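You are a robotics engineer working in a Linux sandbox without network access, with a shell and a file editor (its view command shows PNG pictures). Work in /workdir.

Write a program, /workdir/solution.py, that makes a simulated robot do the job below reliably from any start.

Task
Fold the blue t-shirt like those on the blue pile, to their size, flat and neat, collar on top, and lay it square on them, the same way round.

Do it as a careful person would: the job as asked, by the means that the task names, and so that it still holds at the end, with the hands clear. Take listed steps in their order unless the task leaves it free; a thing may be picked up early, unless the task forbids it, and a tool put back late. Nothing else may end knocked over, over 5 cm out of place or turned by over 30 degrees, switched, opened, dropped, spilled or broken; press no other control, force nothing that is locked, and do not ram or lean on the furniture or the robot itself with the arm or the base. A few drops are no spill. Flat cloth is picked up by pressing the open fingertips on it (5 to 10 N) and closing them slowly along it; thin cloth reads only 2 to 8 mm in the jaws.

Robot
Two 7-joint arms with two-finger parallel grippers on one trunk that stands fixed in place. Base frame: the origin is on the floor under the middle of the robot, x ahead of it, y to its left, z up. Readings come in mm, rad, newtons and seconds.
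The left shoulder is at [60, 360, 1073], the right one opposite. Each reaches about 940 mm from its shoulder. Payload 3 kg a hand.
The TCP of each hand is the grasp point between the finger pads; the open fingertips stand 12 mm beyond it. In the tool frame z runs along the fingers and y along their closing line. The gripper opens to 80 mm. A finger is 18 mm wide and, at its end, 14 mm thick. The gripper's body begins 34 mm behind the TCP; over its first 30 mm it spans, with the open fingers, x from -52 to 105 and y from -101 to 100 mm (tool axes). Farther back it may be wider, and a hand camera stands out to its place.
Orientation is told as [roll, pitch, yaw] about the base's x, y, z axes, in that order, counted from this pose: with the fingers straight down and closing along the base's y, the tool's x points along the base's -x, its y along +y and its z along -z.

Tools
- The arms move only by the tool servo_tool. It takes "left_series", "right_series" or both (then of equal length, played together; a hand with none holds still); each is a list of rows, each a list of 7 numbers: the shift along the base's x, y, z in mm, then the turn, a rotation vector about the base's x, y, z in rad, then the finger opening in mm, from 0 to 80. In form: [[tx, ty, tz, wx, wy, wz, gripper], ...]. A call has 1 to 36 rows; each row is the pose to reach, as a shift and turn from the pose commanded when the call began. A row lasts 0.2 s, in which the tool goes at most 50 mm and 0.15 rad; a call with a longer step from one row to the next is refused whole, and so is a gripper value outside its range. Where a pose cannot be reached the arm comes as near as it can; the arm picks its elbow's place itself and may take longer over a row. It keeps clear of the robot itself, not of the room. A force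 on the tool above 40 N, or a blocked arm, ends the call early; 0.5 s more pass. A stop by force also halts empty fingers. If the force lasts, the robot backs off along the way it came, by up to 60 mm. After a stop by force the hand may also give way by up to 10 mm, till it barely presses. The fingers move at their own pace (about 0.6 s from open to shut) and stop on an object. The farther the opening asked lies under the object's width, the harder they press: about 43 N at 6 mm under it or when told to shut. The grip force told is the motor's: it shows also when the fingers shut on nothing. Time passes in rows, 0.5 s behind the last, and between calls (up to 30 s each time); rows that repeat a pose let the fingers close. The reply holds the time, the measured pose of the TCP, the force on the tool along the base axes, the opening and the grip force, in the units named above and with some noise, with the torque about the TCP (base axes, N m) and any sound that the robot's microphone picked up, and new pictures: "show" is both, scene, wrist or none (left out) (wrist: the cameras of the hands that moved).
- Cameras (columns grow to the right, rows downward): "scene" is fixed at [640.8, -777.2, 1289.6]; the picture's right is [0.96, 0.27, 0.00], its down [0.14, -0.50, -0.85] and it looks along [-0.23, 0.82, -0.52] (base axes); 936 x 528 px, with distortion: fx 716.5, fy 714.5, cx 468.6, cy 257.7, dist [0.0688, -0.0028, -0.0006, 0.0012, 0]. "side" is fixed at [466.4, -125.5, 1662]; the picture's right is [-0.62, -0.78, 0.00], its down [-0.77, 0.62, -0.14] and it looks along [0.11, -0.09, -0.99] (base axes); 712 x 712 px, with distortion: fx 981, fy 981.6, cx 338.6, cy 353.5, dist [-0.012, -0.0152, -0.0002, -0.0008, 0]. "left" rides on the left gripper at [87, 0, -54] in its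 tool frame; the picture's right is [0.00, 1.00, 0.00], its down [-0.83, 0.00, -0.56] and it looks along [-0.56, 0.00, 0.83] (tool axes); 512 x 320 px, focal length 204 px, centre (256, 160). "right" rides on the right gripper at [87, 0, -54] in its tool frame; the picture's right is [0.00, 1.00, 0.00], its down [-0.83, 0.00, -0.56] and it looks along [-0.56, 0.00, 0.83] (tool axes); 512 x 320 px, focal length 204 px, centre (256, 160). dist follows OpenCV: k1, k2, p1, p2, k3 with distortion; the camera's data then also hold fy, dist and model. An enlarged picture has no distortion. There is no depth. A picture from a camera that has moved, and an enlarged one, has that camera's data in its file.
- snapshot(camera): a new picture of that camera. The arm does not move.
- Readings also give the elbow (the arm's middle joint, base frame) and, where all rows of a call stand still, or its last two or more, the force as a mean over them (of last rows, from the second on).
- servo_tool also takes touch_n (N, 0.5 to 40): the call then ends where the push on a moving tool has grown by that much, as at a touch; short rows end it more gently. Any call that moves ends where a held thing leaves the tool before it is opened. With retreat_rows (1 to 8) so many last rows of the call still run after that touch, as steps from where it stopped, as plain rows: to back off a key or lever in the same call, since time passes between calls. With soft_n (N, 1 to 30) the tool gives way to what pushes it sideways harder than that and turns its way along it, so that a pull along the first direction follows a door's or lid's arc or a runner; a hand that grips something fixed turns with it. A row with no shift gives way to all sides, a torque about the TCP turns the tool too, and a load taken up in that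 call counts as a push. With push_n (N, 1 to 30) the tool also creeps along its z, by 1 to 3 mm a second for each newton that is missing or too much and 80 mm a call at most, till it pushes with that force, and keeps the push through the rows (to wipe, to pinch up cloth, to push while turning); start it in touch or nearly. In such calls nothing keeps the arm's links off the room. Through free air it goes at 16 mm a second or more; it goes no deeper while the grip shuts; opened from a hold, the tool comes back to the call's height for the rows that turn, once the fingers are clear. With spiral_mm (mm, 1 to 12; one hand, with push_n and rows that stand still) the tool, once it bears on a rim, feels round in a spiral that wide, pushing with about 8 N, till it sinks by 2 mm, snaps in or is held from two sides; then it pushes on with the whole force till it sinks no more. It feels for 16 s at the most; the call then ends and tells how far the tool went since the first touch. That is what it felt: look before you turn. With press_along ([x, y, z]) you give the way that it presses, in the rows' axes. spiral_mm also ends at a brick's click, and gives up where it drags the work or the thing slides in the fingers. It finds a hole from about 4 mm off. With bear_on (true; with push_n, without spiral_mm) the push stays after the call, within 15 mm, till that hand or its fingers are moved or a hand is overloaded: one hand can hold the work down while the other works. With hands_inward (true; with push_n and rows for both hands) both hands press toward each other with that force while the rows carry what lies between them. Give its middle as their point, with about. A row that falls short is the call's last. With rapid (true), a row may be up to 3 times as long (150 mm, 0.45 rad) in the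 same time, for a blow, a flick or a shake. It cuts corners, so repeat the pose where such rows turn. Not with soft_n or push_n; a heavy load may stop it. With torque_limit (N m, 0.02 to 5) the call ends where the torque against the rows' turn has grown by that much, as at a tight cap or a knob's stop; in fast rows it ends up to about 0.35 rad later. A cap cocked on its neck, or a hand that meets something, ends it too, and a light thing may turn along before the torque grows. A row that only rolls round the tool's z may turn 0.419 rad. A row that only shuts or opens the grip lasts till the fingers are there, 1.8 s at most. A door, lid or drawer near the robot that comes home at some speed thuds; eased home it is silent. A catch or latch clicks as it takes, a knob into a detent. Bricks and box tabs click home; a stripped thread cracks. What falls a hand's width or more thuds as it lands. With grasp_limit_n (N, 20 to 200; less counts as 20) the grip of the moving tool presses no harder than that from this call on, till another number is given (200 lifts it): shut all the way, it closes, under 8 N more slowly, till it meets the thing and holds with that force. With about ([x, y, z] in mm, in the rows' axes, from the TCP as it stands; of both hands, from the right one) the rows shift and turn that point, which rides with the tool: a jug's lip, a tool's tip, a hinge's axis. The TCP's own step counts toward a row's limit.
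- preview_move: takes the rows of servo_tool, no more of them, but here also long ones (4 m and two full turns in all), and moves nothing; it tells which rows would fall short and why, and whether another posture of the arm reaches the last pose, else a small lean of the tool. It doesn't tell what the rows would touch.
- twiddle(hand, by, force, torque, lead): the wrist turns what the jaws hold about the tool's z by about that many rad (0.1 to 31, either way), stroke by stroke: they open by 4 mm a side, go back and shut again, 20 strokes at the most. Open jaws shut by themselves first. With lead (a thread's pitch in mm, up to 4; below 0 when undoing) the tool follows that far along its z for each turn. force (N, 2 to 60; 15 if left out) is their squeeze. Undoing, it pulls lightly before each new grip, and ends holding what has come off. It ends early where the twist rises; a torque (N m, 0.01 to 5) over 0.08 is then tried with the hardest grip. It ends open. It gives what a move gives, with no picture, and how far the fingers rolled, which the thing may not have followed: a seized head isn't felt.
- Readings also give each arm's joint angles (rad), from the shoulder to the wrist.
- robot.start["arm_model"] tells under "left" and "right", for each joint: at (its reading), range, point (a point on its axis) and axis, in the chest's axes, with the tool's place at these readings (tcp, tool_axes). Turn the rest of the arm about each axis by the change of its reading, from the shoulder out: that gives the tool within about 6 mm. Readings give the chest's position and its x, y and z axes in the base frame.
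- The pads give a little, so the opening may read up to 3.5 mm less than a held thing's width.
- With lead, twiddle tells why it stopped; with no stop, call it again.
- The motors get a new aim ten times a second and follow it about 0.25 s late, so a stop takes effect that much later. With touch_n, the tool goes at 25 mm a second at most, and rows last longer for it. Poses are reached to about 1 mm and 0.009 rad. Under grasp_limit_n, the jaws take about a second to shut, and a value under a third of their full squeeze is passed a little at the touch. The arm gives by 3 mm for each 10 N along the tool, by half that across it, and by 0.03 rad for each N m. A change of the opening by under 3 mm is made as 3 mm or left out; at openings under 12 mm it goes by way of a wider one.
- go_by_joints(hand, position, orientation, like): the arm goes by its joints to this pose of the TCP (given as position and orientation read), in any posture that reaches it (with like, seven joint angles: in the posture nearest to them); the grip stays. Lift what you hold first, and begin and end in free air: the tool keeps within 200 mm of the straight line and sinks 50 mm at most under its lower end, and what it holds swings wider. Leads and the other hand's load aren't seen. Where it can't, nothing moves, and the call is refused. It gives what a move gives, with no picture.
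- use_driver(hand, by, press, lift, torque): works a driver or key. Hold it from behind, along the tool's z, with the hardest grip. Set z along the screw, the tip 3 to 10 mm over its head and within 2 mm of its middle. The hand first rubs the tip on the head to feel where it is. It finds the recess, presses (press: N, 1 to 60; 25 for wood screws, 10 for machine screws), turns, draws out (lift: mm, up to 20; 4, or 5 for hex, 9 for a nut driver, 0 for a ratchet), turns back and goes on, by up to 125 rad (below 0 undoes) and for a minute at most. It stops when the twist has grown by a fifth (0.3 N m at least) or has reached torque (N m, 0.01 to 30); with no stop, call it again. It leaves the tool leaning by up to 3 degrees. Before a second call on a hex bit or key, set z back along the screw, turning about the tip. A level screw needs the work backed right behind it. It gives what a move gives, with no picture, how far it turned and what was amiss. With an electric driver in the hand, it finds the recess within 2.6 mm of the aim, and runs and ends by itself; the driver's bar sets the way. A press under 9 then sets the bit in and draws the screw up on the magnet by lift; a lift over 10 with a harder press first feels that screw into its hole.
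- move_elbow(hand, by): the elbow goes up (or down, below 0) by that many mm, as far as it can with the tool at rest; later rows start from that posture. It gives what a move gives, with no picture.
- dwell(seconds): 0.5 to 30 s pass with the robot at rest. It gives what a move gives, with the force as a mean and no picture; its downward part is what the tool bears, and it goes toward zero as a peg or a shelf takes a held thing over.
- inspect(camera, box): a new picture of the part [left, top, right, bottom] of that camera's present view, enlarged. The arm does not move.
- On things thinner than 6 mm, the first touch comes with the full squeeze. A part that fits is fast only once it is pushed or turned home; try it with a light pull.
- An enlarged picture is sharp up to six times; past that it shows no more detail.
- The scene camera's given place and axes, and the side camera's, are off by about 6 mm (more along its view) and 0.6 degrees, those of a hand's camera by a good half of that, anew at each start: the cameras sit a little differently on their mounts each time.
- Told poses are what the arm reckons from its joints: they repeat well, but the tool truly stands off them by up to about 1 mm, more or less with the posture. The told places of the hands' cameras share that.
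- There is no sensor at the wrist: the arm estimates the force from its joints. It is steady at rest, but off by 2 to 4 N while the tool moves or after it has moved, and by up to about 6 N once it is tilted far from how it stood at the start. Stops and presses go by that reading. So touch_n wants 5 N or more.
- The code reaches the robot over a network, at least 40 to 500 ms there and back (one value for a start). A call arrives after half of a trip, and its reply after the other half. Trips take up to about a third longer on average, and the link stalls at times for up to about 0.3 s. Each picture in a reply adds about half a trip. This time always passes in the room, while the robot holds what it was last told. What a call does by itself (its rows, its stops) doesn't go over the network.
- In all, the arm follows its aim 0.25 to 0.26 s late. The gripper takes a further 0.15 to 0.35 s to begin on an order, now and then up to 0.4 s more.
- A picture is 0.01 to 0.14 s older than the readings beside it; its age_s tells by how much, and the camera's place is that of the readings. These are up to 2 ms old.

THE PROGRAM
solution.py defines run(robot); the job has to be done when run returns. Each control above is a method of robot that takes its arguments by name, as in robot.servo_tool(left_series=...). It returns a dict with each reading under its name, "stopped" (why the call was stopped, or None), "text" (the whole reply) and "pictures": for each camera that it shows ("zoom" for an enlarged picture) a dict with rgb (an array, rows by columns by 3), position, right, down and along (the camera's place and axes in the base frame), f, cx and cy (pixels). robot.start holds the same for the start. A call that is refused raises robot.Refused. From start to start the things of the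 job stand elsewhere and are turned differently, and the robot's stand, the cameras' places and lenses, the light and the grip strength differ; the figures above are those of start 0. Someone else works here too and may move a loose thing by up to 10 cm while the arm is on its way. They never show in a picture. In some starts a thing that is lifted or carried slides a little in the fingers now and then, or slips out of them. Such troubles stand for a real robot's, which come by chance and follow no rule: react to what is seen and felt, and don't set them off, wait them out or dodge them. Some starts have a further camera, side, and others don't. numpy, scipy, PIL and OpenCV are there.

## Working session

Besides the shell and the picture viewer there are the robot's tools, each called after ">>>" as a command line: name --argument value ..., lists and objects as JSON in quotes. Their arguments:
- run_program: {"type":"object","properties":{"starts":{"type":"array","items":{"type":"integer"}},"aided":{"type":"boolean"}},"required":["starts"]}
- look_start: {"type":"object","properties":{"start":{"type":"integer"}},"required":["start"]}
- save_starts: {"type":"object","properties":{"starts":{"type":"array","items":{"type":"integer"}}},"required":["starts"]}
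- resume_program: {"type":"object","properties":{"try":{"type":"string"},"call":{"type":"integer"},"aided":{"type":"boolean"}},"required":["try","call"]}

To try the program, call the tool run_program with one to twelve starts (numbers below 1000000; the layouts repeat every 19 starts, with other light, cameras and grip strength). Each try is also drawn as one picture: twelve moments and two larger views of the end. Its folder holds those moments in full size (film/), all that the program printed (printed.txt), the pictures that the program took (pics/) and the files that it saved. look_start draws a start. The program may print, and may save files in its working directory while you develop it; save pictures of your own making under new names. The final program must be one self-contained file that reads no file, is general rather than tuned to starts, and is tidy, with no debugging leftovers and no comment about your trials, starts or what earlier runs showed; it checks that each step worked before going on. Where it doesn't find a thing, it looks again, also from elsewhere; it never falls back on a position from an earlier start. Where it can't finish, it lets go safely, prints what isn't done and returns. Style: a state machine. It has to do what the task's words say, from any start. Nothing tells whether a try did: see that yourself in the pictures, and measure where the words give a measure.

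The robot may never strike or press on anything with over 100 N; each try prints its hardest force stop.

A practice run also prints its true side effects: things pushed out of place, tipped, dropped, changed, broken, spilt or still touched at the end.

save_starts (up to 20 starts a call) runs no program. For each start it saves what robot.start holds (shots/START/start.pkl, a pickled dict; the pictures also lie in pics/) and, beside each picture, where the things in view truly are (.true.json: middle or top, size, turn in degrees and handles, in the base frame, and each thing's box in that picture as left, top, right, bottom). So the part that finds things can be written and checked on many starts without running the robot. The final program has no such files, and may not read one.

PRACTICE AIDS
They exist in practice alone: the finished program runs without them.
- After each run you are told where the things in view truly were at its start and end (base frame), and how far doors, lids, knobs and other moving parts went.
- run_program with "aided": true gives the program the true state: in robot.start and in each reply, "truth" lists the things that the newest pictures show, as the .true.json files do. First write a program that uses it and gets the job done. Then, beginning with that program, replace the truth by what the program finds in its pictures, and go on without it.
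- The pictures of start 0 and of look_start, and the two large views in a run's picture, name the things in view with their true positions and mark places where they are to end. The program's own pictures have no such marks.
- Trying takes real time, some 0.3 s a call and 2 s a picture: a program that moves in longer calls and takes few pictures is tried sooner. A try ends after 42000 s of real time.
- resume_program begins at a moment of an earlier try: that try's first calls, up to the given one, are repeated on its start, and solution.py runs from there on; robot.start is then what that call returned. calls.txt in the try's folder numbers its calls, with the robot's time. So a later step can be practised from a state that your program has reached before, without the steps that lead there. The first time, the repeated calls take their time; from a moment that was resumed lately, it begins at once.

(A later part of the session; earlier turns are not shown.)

```bash
cd /workdir; cat dev/e_job.py
```

```text
# ---------------------------------------------------------------- the job

TOUCH = 13.0  # height of the TCP when the fingertips touch
COLLAR_SIDE = np.array([52.0, 125.0])
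SLEEVE_TIP = np.array([104.0, 246.0])
HEM_CORNER = np.array([427.0, 165.0])
SHIRT_LENGTH = 427.0
MOST_LIFTS = 30


def report(*words):
    print(*words)


def box_points(along, across):
    return resample([[along[0], -across], [along[1], -across], [along[1], across], [along[0], across]], 25)[0]


class Job:
    """The state machine: each state does one step, checks it and returns the next state."""

    def __init__(self, robot):
        self.robot, self.arms = robot, Arms(robot)
        self.holding = set()
        self.lifts = self.ropes = self.regrips = 0
        self.table = self.mat = self.pile = self.pile_top = None
        self.view = self.shirt = self.held_line = None
        self.clutter = self.room = None
        self.done = False

    # ------------------------------------------------------------ looking

    def go(self, goals):
        """Take hands to their poses; one that is idle and empty goes aside."""
        idle = {h: parked(h) for h in HANDS if h not in goals and h not in self.holding}
        level = self.table + 160 if self.table else max(self.arms.pose[h][2] for h in HANDS)
        return self.arms.travel({**idle, **goals}, level)

    def photograph(self, hand, eye, zooms=ZOOMS):
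        """Pictures with the hand's camera looking straight down from eye."""
        pose = np.array([0, 0, 0, -SIDE[hand] * np.pi, 0.55, 0, 80])
        pose[:3] = eye - tool_axes(pose) @ CAMERA
        other = balls(OTHER[hand], self.arms.pose[OTHER[hand]])
        while self.holding and gap(balls(hand, pose), other) < 50 and abs(pose[1] - eye[1]) < 250:
            pose[1] += 25 * SIDE[hand]
        self.go({hand: pose})
        whole = dict(self.robot.snapshot(camera=hand)["pictures"][hand])
        whole["rgb"] = whole["rgb"][:FINGERS_ROW]
        return [whole] + [self.robot.inspect(camera=hand, box=box)["pictures"]["zoom"] for box in zooms]

    def look(self, hand="right", above=3.0):
        """See the work place anew, and find the shirt in it."""
        y = self.middle[1] + (70 if self.holding else 0)
        for eye in ([self.edge + 150, y], [self.edge + 230, y - 100], [self.edge + 230, y + 200]):
            view = View(self.photograph(hand, at(eye, self.table + (520 if self.holding else 580))), self.table + above)
            pile = self.pile.outline()
            pile = filled(cv2.convexHull(np.vstack([pile, view.shown_at(pile, self.pile_top)]).astype("f4"))[:, 0])
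            cloth = blobs(view.blue & ~grown(pile, 10) & self.worktop, 4000)
            if cloth:
                self.view, self.shirt = view, Patch(view, cloth[0])
                if not self.holding:
                    self.map_clutter(view, self.shirt.mask)
                return self.shirt
        self.shirt = None
        return None

    def map_clutter(self, view, shirt):
        """Note what else stands on the table, and how much room is left round it."""
        things = view.seen & ~view.green & ~view.grey & ~grown(shirt, 8) & (GRID[..., 0] > self.edge + 15)
        self.clutter = self.clutter & ~(view.seen & ~grown(shirt, 8))
        for thing in blobs(things, 150):
            self.clutter |= thing
        taken = self.clutter | filled(self.pile.outline()) | (~self.worktop & (GRID[..., 0] > self.edge))
        self.room = CELL * (ndi.distance_transform_edt(~taken) - ndi.distance_transform_edt(taken))

    def heights(self, points):
        """How high things may stand at these places."""
        own = self.pile.own(points[:, :2])
        on_pile = (own[:, 0] > -15) & (own[:, 0] < self.pile.length + 15) & (np.abs(own[:, 1]) < self.pile.width / 2 + 15)
        return np.where(on_pile, self.pile_top + 5, self.table + 55 * self.clutter[cell(points)])

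    def find_spot(self, footprint, reaches, directions, nearest):
        """The frame in which a footprint keeps clearest of other things and within the arms' reach.

        reaches holds (hand, point, farthest); the frame's origin may come as near as nearest
        to the table's edge.
        """
        origins = GRID[::7, ::7].reshape(-1, 2)
        origins = origins[(origins[:, 0] >= self.edge + nearest) & (origins[:, 0] < self.edge + 160)
                          & (np.abs(origins[:, 1] - self.middle[1]) < 400)]
        best = (np.inf, None)
        for direction in directions:
            places = origins[:, None] + footprint @ turn(direction).T
            cost = np.sum(np.clip(30 - self.room[cell(places)], 0, None) ** 2, 1) / 40
            cost += np.sum(np.clip(self.edge + 20 - places[..., 0], 0, None), 1) / 15
            cost += 40 * abs(direction - np.mean(directions))
            for hand, point, farthest in reaches:
                away = np.linalg.norm(origins + turn(direction) @ point - shoulder(hand)[:2], axis=1)
                cost += 2 * np.clip(away - farthest, 0, None) + 0.3 * np.clip(380 - away, 0, None)
                cost += 0.1 * np.clip(away - farthest + 80, 0, None)
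            if cost.min() < best[0]:
                best = (cost.min(), Frame(origins[np.argmin(cost)], direction))
        return best[1]

    # ------------------------------------------------------------ handling

    def plan(self, grips, slack=np.pi / 2, base=None):
        """(cost, poses) for pinching at {hand: (place, yaw)}, or None."""
        z = (base or self.table) + TOUCH + 2
        return plan_pinch({h: (at(xy, z), yaw) for h, (xy, yaw) in grips.items()}, slack, self.heights,
                          {h: self.arms.pose[h] for h in self.holding})

    def plan_pair(self, left, right, slack=np.pi / 2, base=None):
        """A pinch with both hands, each closing across the line between them."""
        line = np.pi / 2 + wrap(angle(left - right) - np.pi / 2)
        if not -0.5 < line < np.pi + 0.5:
            return None
        return self.plan({"left": (left, line - np.pi), "right": (right, line)}, slack, base)

    def pinch(self, poses, opening=36.0):
        """Press the open fingertips on the cloth and close them; True if every hand has cloth."""
        arms = self.arms
        self.lifts += 1
        high = {h: np.r_[pose[:2], pose[2] + 150, pose[3:6], opening] for h, pose in poses.items()}
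        if not (self.go(high) and arms.move({h: {"z": poses[h][2] + 70} for h in poses})):
            return False
        for hand, pose in poses.items():
            for _ in range(2):
                arms.move({hand: {"z": pose[2] - 12}, "step": 20}, touch_n=5)
                if arms.pose[hand][2] < pose[2] + 30:
                    break
        still = {h: {} for h in poses}
        arms.move({**still, "rows": 2}, {**{h: {"grip": 0} for h in poses}, "rows": 5},
                  {**still, "rows": 2}, push_n=7)
        self.holding |= set(poses)
        return self.has_cloth(poses)

    def has_cloth(self, hands):
        return all(self.arms.width(h) > 0.6 for h in hands)

    def carry(self, *legs, **options):
        """Move with cloth in the fingers; True if it is still there."""
        return self.arms.move(*legs, **options) and self.has_cloth(self.holding)

    def let_go(self, hands, opening=30.0):
        hands = list(hands)
        self.holding -= set(hands)
        if hands:
            self.arms.move({**{h: {"grip": opening} for h in hands}, "rows": 1},
                           {**{h: {} for h in hands}, "rows": 3},
                           {**{h: {"z": self.arms.pose[h][2] + 60} for h in hands}, "step": 25})

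    def pair_leg(self, middle, line, span, z, twist, **options):
        """A leg that has the hands span apart on a line, each turned by twist from it."""
        return {**{h: {"p": at(middle + SIDE[h] * span / 2 * heading(line), z), "yaw": line + twist[h],
                       "lean": (0, 0)} for h in HANDS}, **options}

    def hang_and_lay(self, spot, depth, span=None):
        """Let the cloth hang from both hands, then draw it out on the table toward the spot.

        Without a span the hands part until the cloth is taut.
        """
        arms = self.arms
        left, right = arms.place("left")[:2], arms.place("right")[:2]
        middle, apart = (left + right) / 2, dist(left, right)
        line, aim = np.pi / 2 + wrap(angle(left - right) - np.pi / 2), spot.direction + np.pi / 2
        top, over = self.table + depth + 50, spot.place([depth - 100, 0])
        wide = span or max(apart, 240)
        for twist in ({h: arms.pose[h][3] - line for h in HANDS}, {"left": -np.pi, "right": 0.0}):
            legs = [{h: {"z": self.table + 150} for h in HANDS}]
            legs += [self.pair_leg(middle + (over - middle) * t, line + (aim - line) * t, apart + (wide - apart) * t,
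                                   self.table + (top - self.table) * (0.6 + 0.4 * min(1, 3 * t)), twist)
                     for t in np.linspace(0, 1, 5)]
            if arms.clearance(legs[2:]) > 15:
                break
        if not self.carry(*legs):
            return False
        if span is None:
            arms.move(self.pair_leg(over, aim, 540, top, twist, step=20), touch_n=6)
            span = dist(arms.place("left"), arms.place("right")) - 20
            if span > 420:
                depth = min(depth, 340)

        def leg(along, height, **options):
            return self.pair_leg(spot.place([along, 0]), aim, span, self.table + height, twist, **options)

        far = depth + 30
        while far > 250 and max(dist(leg(far, 0)[h]["p"][:2], shoulder(h)[:2]) for h in HANDS) > 905:
            far -= 10
        return self.carry(leg(far, depth + 50), leg(far, depth + 50, rows=3), leg(far - 10, depth, step=30),
                          leg(far - 55, depth - 35, step=30), leg(30, 50, step=35), leg(0, 25, step=20))

    def side_spot(self):
        """Where to lay the shirt when it is held along one side."""
        held = Frame((SLEEVE_TIP + HEM_CORNER) / 2, angle(SLEEVE_TIP - HEM_CORNER) + np.pi / 2)
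        points = held.own(EDGE[::5]) * [1, -1]
        shoulders = held.own(COLLAR_SIDE * [[1, 1], [1, -1]]) * [1, -1]
        reaches = [("left", [0, 170], 820), ("right", [0, -170], 820), ("left", [400, 170], 890),
                   ("left", [330, 60], 840), ("left", shoulders[1], 840), ("right", shoulders[0], 840)]
        return self.find_spot(points, reaches, np.linspace(-0.5, 0.1, 7), -60)

    def fold_spot(self):
        """Where to lay the shirt, collar first, for folding it."""
        reaches = [(h, [400, 125 * SIDE[h]], 890) for h in HANDS]
        reaches += [(h, [15, 70 * SIDE[h]], 780) for h in HANDS]
        spot = self.find_spot(EDGE[::5], reaches, np.linspace(-0.4, 0.4, 9), 15)
        return Frame(spot.place([COLLAR_SIDE[0], 0]), spot.direction)

    # ------------------------------------------------------------ states

    def survey(self):
        """Find the mat, the table's height and its edge."""
        z = min(self.arms.pose[h][2] for h in HANDS)
        for x, y in ((430, -20), (650, 150), (650, -250)):
            pictures = [self.photograph("right", np.array([x, y - shift, 1340.0]), ())[0] for shift in (0, 220)]
            rows, columns = cell([[x + 380, y + 150], [x + 50, y - 370]])
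            rough = level_of(pictures, GRID[rows[0]:rows[1], columns[0]:columns[1]], np.arange(z - 550, z - 50, 5.0))
            view = View(pictures, rough)
            mats = blobs(ndi.binary_closing(view.green, iterations=3), 60000)
            if not mats:
                continue
            low, high = np.percentile(GRID[mats[0]], [0.2, 99.8], axis=0)
            bare = np.minimum(ndi.distance_transform_edt(mats[0]) * CELL, 90)
            away = np.linalg.norm(GRID - shoulder("right")[:2], axis=2)
            spot = GRID[np.unravel_index(np.argmax(bare - np.abs(away - 600) / 8), bare.shape)]
            self.table = rough
            self.table = self.feel("right", spot, rough + 60, rough - 30)
            if self.table is not None:
                self.edge, self.middle = low[0] - 22, (low + high) / 2 + [0, 130]
                self.worktop = np.all((GRID > low - [150, 0]) & (GRID < high + [80, 330]), axis=2)
                self.clutter = np.zeros_like(self.worktop)
                return self.find_pile
        report("Not done: the table's mat was not found.")
        return None

    def feel(self, hand, place, highest, lowest):
        """The height of the surface at a place, by touch; None if nothing is met."""
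        pose = within_reach(hand, np.array([*place, highest + TOUCH, -SIDE[hand] * 1.7, 0, 0, 20]))
        self.go({hand: pose + [0, 0, 100, 0, 0, 0, 0]})
        self.arms.move({hand: aim_at(pose)})
        self.arms.move({hand: {"z": lowest + TOUCH}, "step": 20}, touch_n=6)
        return self.arms.place(hand)[2] - TOUCH if self.arms.now["stopped"] else None

    def pile_pictures(self, near):
        return self.photograph("left", at([max(near[0] - 20, 400), near[1]], self.table + 540))

    def measure_pile(self, pictures, top):
        """The pile's rectangle, from its fold toward its collar; None if nothing like it shows."""
        view = View(pictures, top - 8)
        found = []
        for cloth in blobs(view.blue, 20000):
            patch = Patch(view, cloth)
            if patch.gear is not None:
                box = cv2.boxPoints(cv2.minAreaRect(patch.points.astype("f4")))
                long_side = max(box[1] - box[0], box[2] - box[1], key=np.linalg.norm)
                pile = Oblong(patch, angle(long_side * np.sign(long_side @ (patch.centre - patch.gear))))
                if pile.fill > 0.87 and 1.05 < pile.length / pile.width < 1.4:
                    found.append(pile)
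        return max(found, key=lambda pile: pile.fill, default=None)

    def find_pile(self):
        """Tell the pile from the crumpled shirt by its straight sides, and feel its height."""
        for shift in (300, 100, 500, -100):
            eye = [self.edge + 200, min(self.middle[1] + shift, 350)]
            pile = self.measure_pile(self.pile_pictures(eye), self.table + 40)
            if not pile:
                continue
            pictures = self.pile_pictures(pile.middle())
            top = self.feel("left", pile.middle(), self.table + 100, self.table + 8)
            self.pile = top and self.measure_pile(pictures, top)
            if self.pile:
                self.pile_top = top
                return self.assess
        report("Not done: the pile of folded shirts was not found.")
        return None

    def assess(self):
        """With empty hands, see how the shirt lies and choose the next step."""
        self.let_go(self.holding)
        if self.lifts > MOST_LIFTS:
            report("Not done: the shirt could not be spread, folded and laid on the pile.")
            return None
        if not self.look():
            report("Not done: the shirt was not found.")
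            return None
        return self.choose_by_outline() or self.hang_by_corner

    def choose_by_outline(self):
        """The next state if the shirt's outline can be told in the newest view, else None."""
        shirt = self.shirt
        if shirt.area < 75000:
            return None
        self.layout = layout = find_layouts(shirt)[0]
        if layout.score < 3.3:
            return None
        if self.holding:
            return self.assess
        gear = None if shirt.gear is None else layout.own(shirt.gear)
        face_up = gear is not None and dist(gear, [135, 0]) < 80
        flat = layout.overlap > 0.86 and min(layout.shown["hem", s] for s in (1, -1)) > 0.5
        if flat and not face_up and abs(wrap(layout.direction)) < 0.6:
            return self.fold_sides
        sides = {"left": -1 if face_up else 1, "right": 1 if face_up else -1}
        if layout.overlap > 0.7 and min(layout.shown["shoulder", s] for s in (1, -1)) > 0.4:
            places = [shirt.inside_edge(layout.place([40, 131 * sides[h]]), 14) for h in HANDS]
            self.grip = self.plan_pair(*places)
            if self.grip:
                return self.lay_by_shoulders
        options = []
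        for side in (1, -1):
            tips = [self.corner_near(layout.place(p * [1, side]), 50) for p in (SLEEVE_TIP, HEM_CORNER)]
            if all(tip is not None for tip in tips):
                places = [tip + 18 * shirt.inward(tip) for tip in tips]
                plan = self.plan_pair(*places)
                if plan:
                    shown = layout.shown["sleeve", side] + layout.shown["hem", side]
                    options.append((0.2 * plan[0] - shown, plan))
        if options:
            self.grip = min(options, key=lambda option: option[0])[1]
            return self.lay_by_side
        return None

    def corner_near(self, place, within):
        return next((tip for _, tip in self.shirt.corners() if dist(tip, place) < within), None)

    def best_corner(self, hand, merit):
        """Poses for pinching the corner of most merit that the hand can get at."""
        best = (-np.inf, None)
        for sharpness, tip in self.shirt.corners():
            inward = self.shirt.inward(tip)
            place = tip + 20 * inward
            if place[0] < self.edge + 15 or any(dist(tip, self.arms.place(h)[:2]) < 140 for h in self.holding):
                continue
            plan = self.plan({hand: (place, yaw_to_close(hand, inward))})
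            if plan and sharpness + merit(tip) - 0.03 * plan[0] > best[0]:
                best = (sharpness + merit(tip) - 0.03 * plan[0], plan[1])
        return best[1]

    def hang_by_corner(self):
        """Take a corner in the right hand, away from the print if that shows."""
        gear = self.shirt.gear
        self.ropes = 0
        merit = (lambda tip: 0.0) if gear is None else (lambda tip: dist(tip, gear) / 400)
        self.grip = self.best_corner("right", merit)
        return self.draw_out

    def draw_out(self):
        """Hang the shirt from the right hand and draw it out along the table's edge."""
        if not self.holding and not (self.grip and self.pinch(self.grip)):
            self.lifts += 1
            return self.assess
        self.ropes += 1
        reaches = [("right", [380, 0], 860), ("left", [400, 0], 800), ("right", [0, 0], 800)]
        spot = self.find_spot(box_points((-20, 430), 85), reaches, np.pi / 2 + np.linspace(-0.2, 0.2, 5), 70)

        def leg(along, height, **options):
            return {"right": {"p": at(spot.place([along, 0]), self.table + height), "lean": (0, 0)}, **options}

        self.go({})
        if not self.carry({"right": {"z": self.table + 300}}, {"right": {**leg(380, 580)["right"], "yaw": 1.0}},
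                          leg(380, 580, rows=2), leg(345, 490), leg(0, 150, step=35)):
            return self.recover
        return self.take_tail

    def take_tail(self):
        """Take the drawn-out shirt by its other end; the right hand is to have the hem."""
        if not self.look("left"):
            return self.recover
        held, gear = self.arms.place("right")[:2], self.shirt.gear
        length = np.linalg.norm(self.shirt.points - held, axis=1).max()
        by_hem = self.ropes > 1 if gear is None else length - dist(gear, held) < 205
        if by_hem or self.ropes > 2:
            self.grip = self.best_corner("left", lambda tip: dist(tip, held) / 150)
            self.regrips = 0
            return self.spread
        self.carry({"right": {"z": self.table + 60}})
        self.let_go(["right"], 60)
        self.grip = self.best_corner("right", lambda tip: dist(tip, held) / 150)
        return self.draw_out

    def spread(self):
        """Add the left hand's pinch to the right one's and lay the shirt out between them."""
        if not self.grip:
            return self.recover
        self.regrips += 1
        if not self.pinch(self.grip):
            self.let_go(["left"])
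            return self.take_far_corner
        self.held_line = self.side_spot()
        if not self.hang_and_lay(self.held_line, 450):
            return self.recover
        self.let_go(["left"])
        return self.take_far_corner

    def take_far_corner(self):
        """A corner that hung lowest is a true one, and a neighbour of the one still held."""
        if self.regrips > 3 or not self.look("left"):
            return self.assess
        known = self.choose_by_outline()
        if known:
            return known
        held = self.arms.place("right")[:2]
        self.grip = self.best_corner("left", lambda tip: (tip[0] - self.edge) / 300 + dist(tip, held) / 500)
        return self.spread if self.grip else self.assess

    def recover(self):
        """After a slip, lower what is still held onto the free part of the table."""
        self.let_go([h for h in self.holding if not self.has_cloth([h]) or len(self.holding) > 1 and h == "left" and self.has_cloth(["right"])], 60)
        for hand in list(self.holding):
            self.go({})
            spot = self.find_spot(box_points((0, 260), 130), [(hand, [130, 0], 780)], [0.0], 30)
            self.arms.move({hand: {"p": at(spot.place([200, 0]), max(self.arms.pose[hand][2], self.table + 400))}},
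                           {hand: {"p": at(spot.place([60, 0]), self.table + 110)}})
        return self.assess

    def lay_by_side(self):
        if not self.pinch(self.grip[1]):
            return self.assess
        return self.assess if self.hang_and_lay(self.side_spot(), 450) else self.recover

    def lay_by_shoulders(self):
        if not self.pinch(self.grip[1]):
            return self.assess
        return self.assess if self.hang_and_lay(self.fold_spot(), 380, 2 * COLLAR_SIDE[1] - 4) else self.recover
```

```bash
cd /workdir; cat dev/f_fold.py dev/x_dev.py dev/y_hooks.py; cat mk.sh summ.sh tops.py
```

```text
    def fold_sides(self):
        """Fold each side over by its sleeve."""
        layout = self.layout
        for side in (1, -1):
            source = np.array([128.0, 213.0])
            place = self.shirt.inside_edge(layout.place([132, 227 * side]), 13)
            across = heading(layout.direction + np.pi / 2)
            plans = [self.plan({h: (place, yaw_to_close(h, across))}) for h in HANDS]
            plans = [plan for plan in plans if plan]
            if not plans:
                return self.hang_by_corner
            poses = min(plans, key=lambda plan: plan[0])[1]
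            if not self.pinch(poses, 32):
                return self.assess
            hand, = poses
            target = layout.place([source[0] - 8, side * (self.pile.width + 8 - source[1])])
            legs = [{hand: {"p": at(place + (target - place) * (1 - np.cos(t)) / 2,
                                    self.table + TOUCH + 16 * t / np.pi + 70 * np.sin(t))}, "step": 25}
                    for t in np.linspace(0, np.pi, 9)[1:]]
            if not self.carry(*legs):
                return self.assess
            self.let_go([hand], 24)
        return self.fold_in_half

    def fold_in_half(self):
        """Draw the strip toward the robot and lay its collar end over its hem."""
        if not self.look():
            return self.assess
        strip = Oblong(self.shirt, self.layout.direction)
        own = strip.own(self.shirt.edge)
        hem = np.median(own[(own[:, 0] > 300) & (np.abs(own[:, 1]) < 60), 0])
        strip = Frame(strip.place([hem - SHIRT_LENGTH, 0]), strip.direction)
        places = {h: self.shirt.inside_edge(strip.place([17, 70 * SIDE[h]]), 12) for h in HANDS}
        plan = self.plan_pair(places["left"], places["right"], 0.4)
        if not plan or not self.pinch(plan[1], 32):
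            return self.assess
        held = {h: strip.own(places[h]) for h in HANDS}
        upper = self.pile.length + 2 - np.mean([held[h][0] for h in HANDS])
        crease = self.pile.length + 5
        back = 30
        while back < 170 and max(dist(strip.place([crease + upper - back, held[h][1]]), shoulder(h)[:2]) for h in HANDS) > 820:
            back += 10

        def leg(along, height):
            return {**{h: {"p": at(strip.place([along, held[h][1] + 2 * SIDE[h]]), self.table + height), "lean": (0, 0)} for h in HANDS},
                    "step": 25}

        crease -= back
        legs = [leg(held["left"][0] - back + 8, 55)]
        legs += [leg(crease - upper * 0.9 * np.cos(t), 25 + 0.8 * upper * np.sin(t)) for t in np.linspace(0.6, 2.6, 6)]
        if not self.carry(*legs, leg(crease + upper - 12, 38)):
            return self.recover
        self.let_go(HANDS, 24)
        self.folded = strip.direction
        return self.put_on_pile

    def put_on_pile(self):
        """Take the packet by the corners of its fold and draw it out on the pile."""
        self.pile = self.measure_pile(self.pile_pictures(self.pile.middle()), self.pile_top) or self.pile
        if not self.look(above=15):
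            return self.assess
        packet = Oblong(self.shirt, self.folded)
        half = packet.width / 2 - 22
        own = packet.own(self.shirt.edge)
        places = {}
        for h in HANDS:
            rim = own[np.abs(own[:, 1] - half * SIDE[h]) < 6, 0].min()
            places[h] = packet.place([rim + 18, half * SIDE[h]])
        plan = self.plan_pair(places["left"], places["right"], 0.1)
        if not plan or not self.pinch(plan[1], 52):
            return self.assess
        twist = {h: self.arms.pose[h][3] - packet.direction - np.pi / 2 for h in HANDS}
        span = dist(places["left"], places["right"]) + 4
        length = packet.length - 18
        target = Frame(self.pile.place([(self.pile.length - packet.length) / 2 + 18, 0]), self.pile.direction)

        def leg(frame, along, z, **options):
            return self.pair_leg(frame.place([along, 0]), frame.direction + np.pi / 2, span, z, twist, **options)

        top = self.pile_top + length + 45
        far = length + 15
        while far > 120 and max(dist(leg(target, far, 0)[h]["p"][:2], shoulder(h)[:2]) for h in HANDS) > 915:
            far -= 5
        if not self.carry(leg(packet, 40, self.table + 90, step=25), leg(packet, 130, self.table + 200, step=30), leg(packet, 150, top, step=30),
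                          leg(target, far, top, step=35), leg(target, far, top, rows=4),
                          leg(target, far - 5, self.pile_top + length + 10, step=20),
                          leg(target, far - 45, self.pile_top + length - 20, step=25),
                          leg(target, 25, self.pile_top + 55, step=25), leg(target, 0, self.pile_top + 26, step=15)):
            return self.recover
        self.let_go(HANDS, 44)
        return self.check

    def check(self):
        View(self.pile_pictures(self.pile.middle()), self.pile_top + 12)
        self.done = True
        return None


def run(robot):
    job = Job(robot)
    state = job.survey
    while state:
        state = state()
    job.let_go(job.holding)
    job.go({})
# ================= development hooks
import time, pickle
T0 = time.time()
def LOG(*a):
    with open('log.txt', 'a') as f: print(*a, file=f)
def I(v): return np.rint(np.asarray(v, float)).astype(int).tolist()
class Spy:
    def __init__(s, robot): s.robot = robot; s.start = robot.start; s.Refused = robot.Refused; s.n = 0; s.t = robot.start['time_s']; s.truth = None; s.k = 0
    def __getattr__(s, name):
        f = getattr(s.robot, name)
        def call(**kw):
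            r = f(**kw); s.n += 1; s.t = r.get('time_s', s.t)
            for l in r['text'].split('\n'):
                if name == 'move_elbow' and l.startswith('time_s'): LOG('   elbow', kw['hand'], np.round(r[kw['hand']+'_joint angles'], 1))
                elif name != 'move_elbow' and 'out of reach' in l or (l.startswith('stopped') and 'as was asked' not in l): LOG('   !! #%d' % s.n, l[:210])
            for t in r.get('truth') or []:
                if t['name'] == 'blue t-shirt': s.truth = t
            return r
        return call
    def tr(s):
        t = s.truth
        if t: LOG('   truth', I(t['own_corners'] + [t['neck']]) if 'own_corners' in t else '', {k: v for k, v in t.items() if k not in ('name', 'own_corners', 'neck', 'box', 'handles')})
def report(*w): LOG('REPORT', *w)
_J = Job; _V = View; CUR = {}
class View(_V):
    def __init__(s, pictures, z):
        super().__init__(pictures, z)
        if len(pictures) > 2:
            job = CUR['job']; job.robot.k += 1
            cv2.imwrite('top_%02d_%s.jpg' % (job.robot.k, CUR['last']), s.rgb[..., ::-1], [1, 95])
def state_line(job, *a):
    r = job.arms.now
    LOG('[%.0f/%.0f #%d]' % (time.time()-T0, job.robot.t, job.robot.n), *a)
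class Job(_J):
    def __init__(s, robot): super().__init__(Spy(robot)); CUR['job'] = s; CUR['last'] = 'start'
    def pinch(s, poses, *a):
        ok = super().pinch(poses, *a); r = s.arms.now; CUR['last'] = CUR['state']
        LOG('   pinch', {h[0]: (I(r[h+'_position']), r[h+'_grip_width'], np.round(p[3:6], 1).tolist(), round(r[h+'_joint angles'][2], 1)) for h, p in poses.items()})
        return ok
    def look(s, *a, **k):
        p = super().look(*a, **k); t = s.robot.truth
        if p: LOG('   look %d area %d gear %s' % (s.robot.k, p.area/1000, None if p.gear is None else I(p.gear)), t and (I(t['own_corners']+[t['neck']]) if 'own_corners' in t else '', t.get('lies_open'), t.get('top_z')))
        return p
    def choose_by_outline(s):
        s.layout = None; n = super().choose_by_outline(); L = s.layout
        if L: LOG('   layout %.2f iou %.2f' % (L.score, L.overlap), I(L.origin), '%.2f' % wrap(L.direction), ' '.join('%s%+d:%.1f' % (p[0][:2], p[1], v) for p, v in L.shown.items()))
        return n
    def find_spot(s, *a):
        f = super().find_spot(*a); LOG('   spot', I(f.origin), '%.2f' % f.direction); return f
    def measure_pile(s, pics, top):
        p = super().measure_pile(pics, top)
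        LOG('   pile', p and (I(p.middle()), '%.1f' % (np.degrees(p.direction)-90), I([p.width, p.length]), '%.2f' % p.fill), 'top %.0f table %.0f edge %.0f' % (top, s.table, s.edge)); return p
    def let_go(s, hands, *a):
        if hands: LOG('   let go', {h[0]: (I(s.arms.place(h)), s.arms.width(h)) for h in hands})
        return super().let_go(hands, *a)
def run(robot):
    job = Job(robot); state = getattr(job, FIRST) if isinstance(FIRST, str) else FIRST(job)
    try:
        while state and time.time()-T0 < TLIMIT:
            CUR['state'] = state.__name__; state_line(job, state.__name__)
            state = state()
        job.let_go(job.holding); job.go({}); job.robot.tr()
    except Exception:
        import traceback; LOG(traceback.format_exc())
FIRST = 'survey'; TLIMIT = 3300
#!/bin/sh
# mk.sh parts... : concatenate dev parts into solution.py
cd /workdir; cat dev/a_geom.py dev/b_arms.py dev/c_eyes.py > solution.py
for f in "$@"; do cat dev/$f.py >> solution.py; done
python3 -m py_compile solution.py
#!/bin/sh
# summ.sh RUN : one line of states per start
for d in /workdir/runs/$1_*; do echo "$(basename $d | cut -d_ -f2) $(grep -E '^\[|REPORT|Error' $d/log.txt | sed -E 's/^\[[^]]*\] //; s/hang_by_corner/HC/; s/draw_out/ro/; s/take_tail/tt/; s/take_far_corner/fc/; s/spread/SP/; s/assess/a/; s/lay_by_shoulders/SH/; s/lay_by_side/SI/; s/survey|find_pile//; s/fold_sides/FS/; s/fold_in_half/FH/; s/put_on_pile/PUT/' | tr '\n' ' ') $(grep '^\[' $d/log.txt | tail -1 | cut -d']' -f1)]"; grep '!!' $d/log.txt | cut -c1-170 | head -${2:-3}; done
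import sys,glob,cv2,numpy as np,os
# tops.py width ncols files...: crops of top views round the mat
def crop(f,S=int(os.environ.get('S',500)),H=int(os.environ.get('H',420)),L=int(os.environ.get('L',60))):
    im=cv2.imread(f); g=cv2.GaussianBlur(im,(0,0),1).astype(float)+3
    gr=(g[...,1]/g[...,0]>1.1)&(g[...,1]/g[...,2]>1.2)
    gr=cv2.morphologyEx(gr.astype('u1'),cv2.MORPH_OPEN,np.ones((9,9),'u1'))
    r,c=np.nonzero(gr); r1=int(np.percentile(r,99.5))+50; c0=int(np.percentile(c,0.5))-L
    im=cv2.copyMakeBorder(im,300,300,300,300,0)
    return im[r1-H+300:r1+300,c0+300:c0+S+300]
w=int(sys.argv[1]); nc=int(sys.argv[2]); fs=sys.argv[3:]
ims=[crop(f) for f in fs]; h=int(w*ims[0].shape[0]/ims[0].shape[1]); nr=(len(fs)+nc-1)//nc; M=np.zeros((nr*h,nc*w,3),'u1')
for k,f in enumerate(fs):
    t=cv2.resize(ims[k],(w,h),interpolation=cv2.INTER_AREA); cv2.putText(t,f.split('start',1)[1].replace('top_','')[:-4],(3,14),0,.5,(0,0,255),1)
    M[k//nc*h:k//nc*h+h,k%nc*w:k%nc*w+w]=t
cv2.imwrite('v/a.jpg',M,[1,88])
```

```bash
cd /workdir; ./summ.sh 013 2; cat runs/013_start20/log.txt | cut -c1-200 | head -70
```

```text
start19   a HC ro tt ro tt SP fc a REPORT Not done: the shirt was not found.  [840/149 #66]
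start20   a HC ro tt ro tt SP fc SP fc a HC ro tt SP fc SP fc a HC ro tt ro tt ro tt SP fc a HC ro tt ro tt SP fc SP  [3287/542 #205]
start22   a HC ro tt ro a HC ro a HC ro a HC ro a HC ro a HC ro a HC ro a HC ro a HC ro a HC ro a HC ro a HC ro a HC ro a HC ro a HC ro a REPORT Not done: the shirt could not be SP, folded and laid on the pile.  [1701/386 #167]
   !! #19 stopped in row 5 (left hand): the force on the tool passed its limit at 55 N (the readings are from after the stop); the commanded pose is now the measured one
start24   a HC ro tt ro tt SP fc a REPORT Not done: the shirt was not found.  [1034/145 #65]
   !! #18 stopped in row 5 (left hand): the force on the tool passed its limit at 40 N (the readings are from after the stop); the commanded pose is now the measured one
start28   a HC ro tt ro tt SP fc SP fc SP fc a HC ro tt ro tt SP fc SP fc a HC ro tt SP fc SP fc a SI a HC ro tt ro tt  [3279/608 #207]
start31   a HC ro tt ro tt SP fc a REPORT Not done: the shirt was not found.  [1245/142 #67]
start33   a HC ro tt ro tt SP recover a HC ro tt ro tt SP fc a SI recover a HC ro tt ro tt SP fc a SH a SH a SH a SH a  [3236/574 #205]
   !! #52 stopped in row 23 (left hand): the force on the tool passed its limit at 81 N (the readings are from after the stop); the commanded pose is now the measured one
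start35   a HC ro tt ro tt SP fc SP fc SP fc SP fc a HC ro tt ro tt SP fc SP fc SP fc SP fc a HC ro a HC ro tt ro tt SP fc SP  [3266/495 #194]
   !! #53 left hand out of reach, approached as far as the arm can: row 4 (row 4: the arm would meet the other arm; short by 23.0 mm and 0.035 rad)
   !! #54 left hand out of reach, approached as far as the arm can: row 6 (row 6: the arm would meet the other arm; short by 20.0 mm and 0.0 rad)
[0/0 #0] survey
[11/18 #7] find_pile
   elbow right [-0.1 -0.4 -0.4  2.2 -0.2  1.3 -2.3]
   pile ([608, 158], '-73.8', [176, 206], '0.96') top 780 table 740 edge 339
   pile ([610, 159], '-74.2', [177, 209], '0.95') top 779 table 740 edge 339
[22/36 #19] assess
   look 3 area 31 gear None ([[517, -144, 743], [575, -122, 742], [595, -193, 741], [542, -7, 741], [621, -98, 742]], 0.22, 805.0)
[27/41 #23] hang_by_corner
[27/41 #23] draw_out
   pinch {'r': ([663, -111, 758], 3.6, [2.0, -0.0, 0.0], 0.1)}
   spot [478, -398] 1.67
[157/63 #29] take_tail
   look 4 area 51 gear None ([[461, -107, 743], [403, -110, 742], [539, -224, 741], [432, -284, 774], [503, -386, 845]], 0.33, 891.0)
   let go {'r': ([478, -398, 800], 3.4)}
[226/72 #35] draw_out
   pinch {'r': ([468, -74, 759], 4.2, [2.6, -0.0, 0.0], 0.1)}
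   spot [478, -398] 1.67
[409/95 #42] take_tail
   look 5 area 51 gear [380, -219] ([[513, -398, 834], [491, -352, 742], [502, -96, 741], [452, -240, 741], [418, -142, 746]], 0.3, 888.0)
[460/99 #46] spread
   pinch {'l': ([424, -98, 759], 3.2, [-2.7, -0.0, -0.0], 0.3)}
   spot [436, -188] 0.10
   let go {'l': ([416, 16, 765], 3.1)}
[745/130 #54] take_far_corner
   look 6 area 74 gear None ([[490, -445, 762], [616, -307, 742], [542, 17, 752], [682, -184, 741], [501, -3, 742]], 0.55, 773.0)
[776/133 #58] spread
   pinch {'l': ([661, -186, 756], 3.6, [-1.1, 0.1, -0.2], 0.3)}
   spot [436, -188] 0.10
   let go {'l': ([418, -11, 765], 3.4)}
[1067/165 #67] take_far_corner
   look 7 area 96 gear [540, -139] ([[527, -343, 753], [534, -239, 742], [799, -176, 749], [424, -25, 745], [606, -14, 742]], 0.68, 769.0)
   layout 3.73 iou 0.66 [604, 0] -1.88 ne+0:1.0 sl+1:0.6 sh+1:1.0 he+1:0.0 sl-1:0.1 sh-1:1.0 he-1:0.0
[1117/171 #71] assess
   let go {'r': ([454, -364, 765], 2.9)}
   look 8 area 100 gear [543, -138] ([[529, -339, 756], [534, -239, 742], [799, -176, 749], [424, -25, 745], [606, -14, 742]], 0.68, 774.0)
   layout 3.84 iou 0.68 [609, 2] -1.88 ne+0:1.0 sl+1:0.6 sh+1:1.0 he+1:0.0 sl-1:0.1 sh-1:1.0 he-1:0.0
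[1146/179 #76] hang_by_corner
[1146/179 #76] draw_out
   pinch {'r': ([782, -178, 756], 3.1, [1.3, 0.0, 0.0], 0.0)}
   spot [478, -398] 1.67
[1259/202 #83] take_tail
   look 9 area 49 gear [416, -188] ([[477, -120, 742], [418, -148, 762], [483, -390, 873], [464, -13, 748], [504, -242, 742]], 0.3, 882.0)
[1299/206 #87] spread
   pinch {'l': ([448, -21, 755], 3.2, [-0.6, 0.0, -0.0], 0.1)}
   spot [436, -188] 0.10
   let go {'l': ([412, 51, 765], 3.2)}
[1508/237 #95] take_far_corner
   look 10 area 101 gear None ([[680, -2, 742], [752, -302, 753], [466, -421, 751], [397, 3, 743], [521, -214, 747]], 0.71, 766.0)
   layout 2.51 iou 0.58 [692, -325] 2.01 ne+0:0.7 sl+1:0.3 sh+1:1.0 he+1:0.8 sl-1:0.0 sh-1:0.0 he-1:0.0
[1537/242 #99] spread
   pinch {'l': ([667, -18, 755], 2.2, [-0.5, 0.0, -0.0], 0.0)}
   spot [436, -188] 0.10
   let go {'l': ([411, 65, 765], 2.2)}
[1732/272 #107] take_far_corner
   look 11 area 82 gear None ([[420, 59, 742], [615, -143, 755], [462, -431, 750], [679, -46, 741], [622, -303, 742]], 0.59, 764.0)
   layout 5.44 iou 0.54 [628, -301] 2.58 ne+0:1.0 sl+1:0.1 sh+1:1.0 he+1:0.0 sl-1:1.0 sh-1:1.0 he-1:0.0
[1770/278 #111] assess
   let go {'r': ([461, -440, 765], 2.7)}
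   elbow left [-0.1 -0.4 -0.4  2.2 -0.2  1.3 -2.3]
   look 12 area 85 gear None ([[420, 59, 742], [615, -143, 755], [469, -428, 765], [679, -46, 741], [622, -303, 742]], 0.59, 768.0)
   layout 5.40 iou 0.55 [635, -299] 2.59 ne+0:1.0 sl+1:0.0 sh+1:1.0 he+1:0.0 sl-1:1.0 sh-1:1.0 he-1:0.0
[1798/289 #117] hang_by_corner
[1798/289 #117] draw_out
   pinch {'r': ([416, 45, 757], 3.1, [3.1, -0.0, 0.0], 0.2)}
   spot [478, -398] 1.67
[1893/314 #124] take_tail
   look 13 area 52 gear None ([[476, -400, 877], [474, -309, 741], [343, -51, 744], [520, -98, 747], [457, -127, 749]], 0.33, 882.0)
   let go {'r': ([478, -398, 800], 2.7)}
[1939/322 #130] draw_out
   pinch {'r': ([362, -21, 758], 7.0, [0.9, 0.0, 0.0], 0.1)}
```

```bash
cd /workdir; S=560 L=130 H=420 python3 tops.py 380 4 runs/013_start20/top_*.jpg; ls runs/013_start20/
```

```text
calls.txt
film
film.png
log.txt
pics
printed.txt
solution.py
top_01_start.jpg
top_02_start.jpg
top_03_start.jpg
top_04_draw_out.jpg
top_05_draw_out.jpg
top_06_spread.jpg
top_07_spread.jpg
top_08_spread.jpg
top_09_draw_out.jpg
top_10_spread.jpg
top_11_spread.jpg
top_12_spread.jpg
top_13_draw_out.jpg
top_14_draw_out.jpg
top_15_draw_out.jpg
top_16_spread.jpg
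top_17_spread.jpg
top_18_draw_out.jpg
top_19_draw_out.jpg
top_20_spread.jpg
```

View /workdir/v/a.jpg

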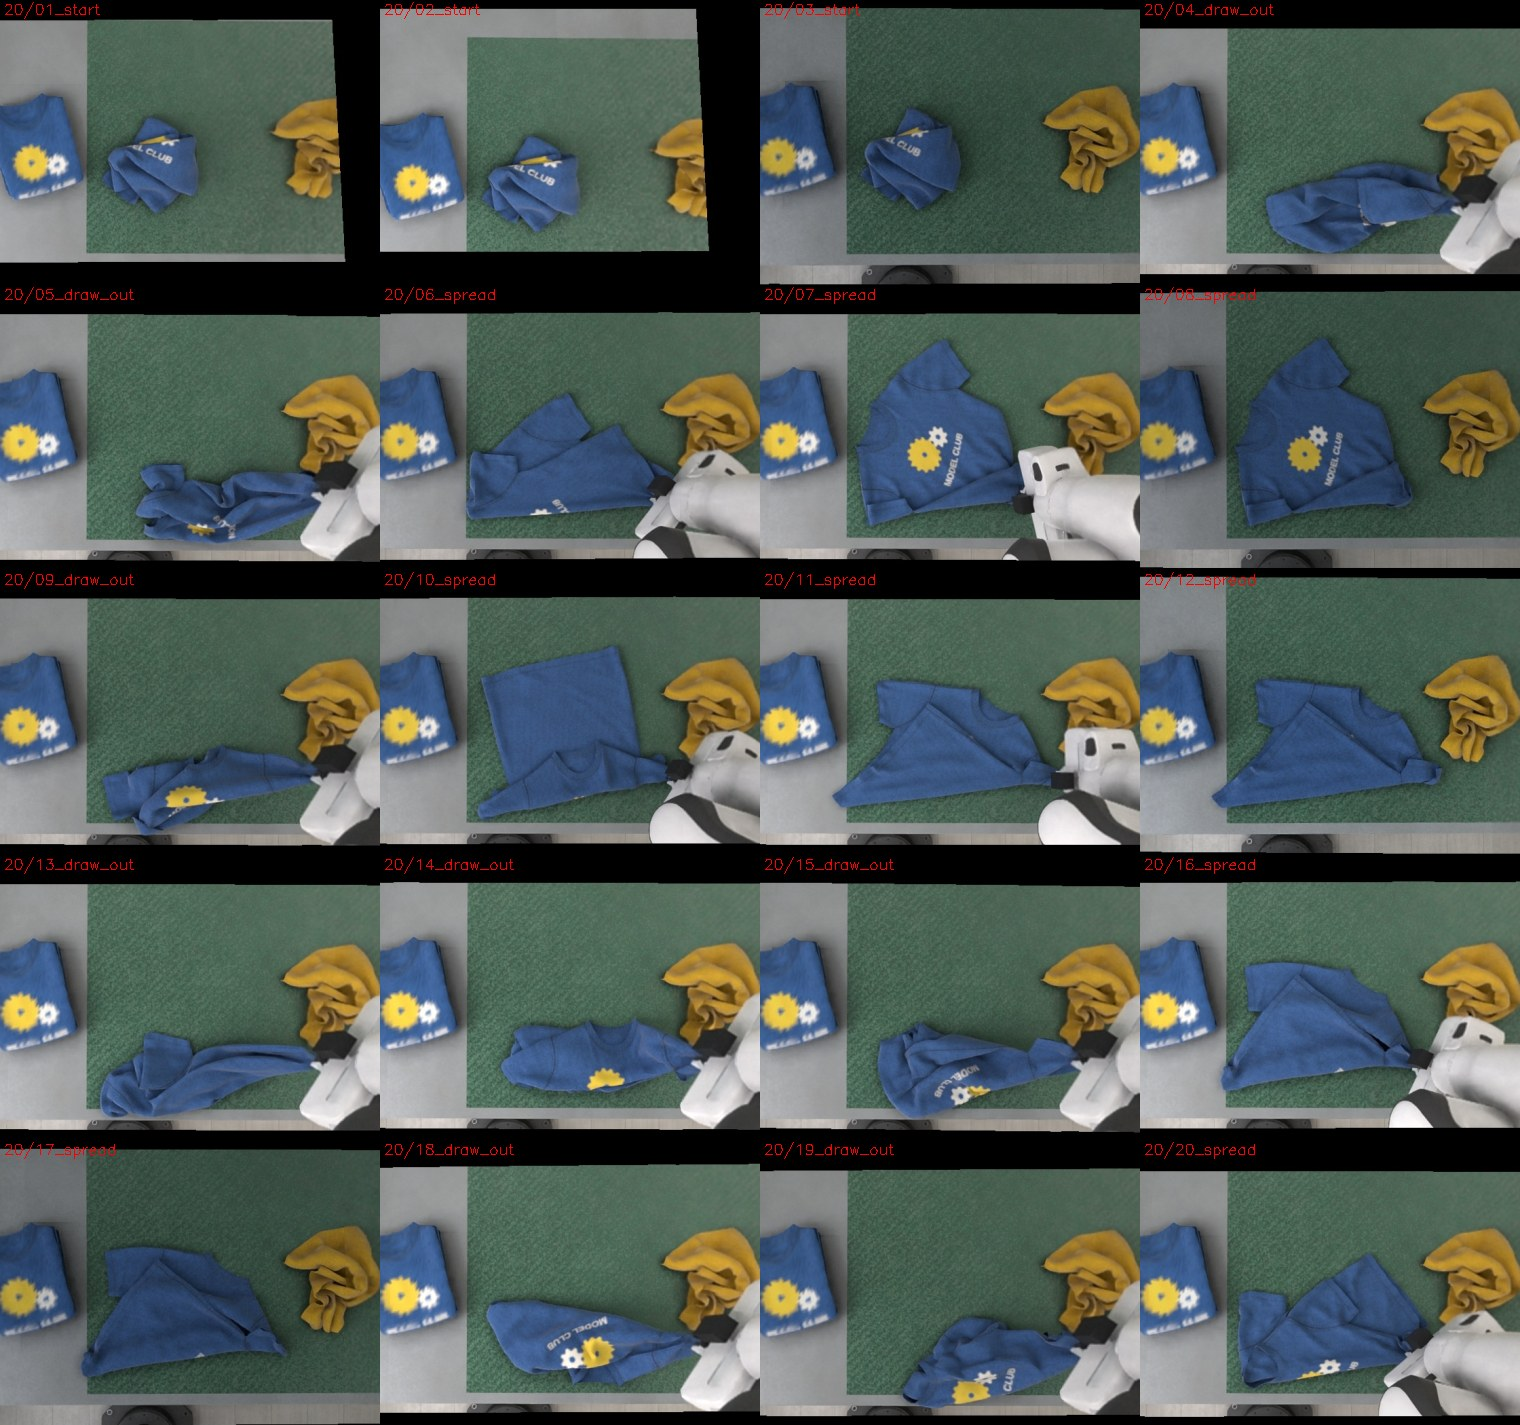

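```bash
cd /workdir; S=560 L=130 H=420 python3 tops.py 300 5 $(ls runs/013_start28/top_*.jpg | tail -n +3); cp v/a.jpg v/b.jpg; S=560 L=130 H=420 python3 tops.py 300 5 $(ls runs/013_start33/top_*.jpg | tail -n +3);  cp v/a.jpg v/c.jpg; S=560 L=130 H=420 python3 tops.py 300 5 $(ls runs/013_start35/top_*.jpg | tail -n +3)
```

```text
(no output)
```

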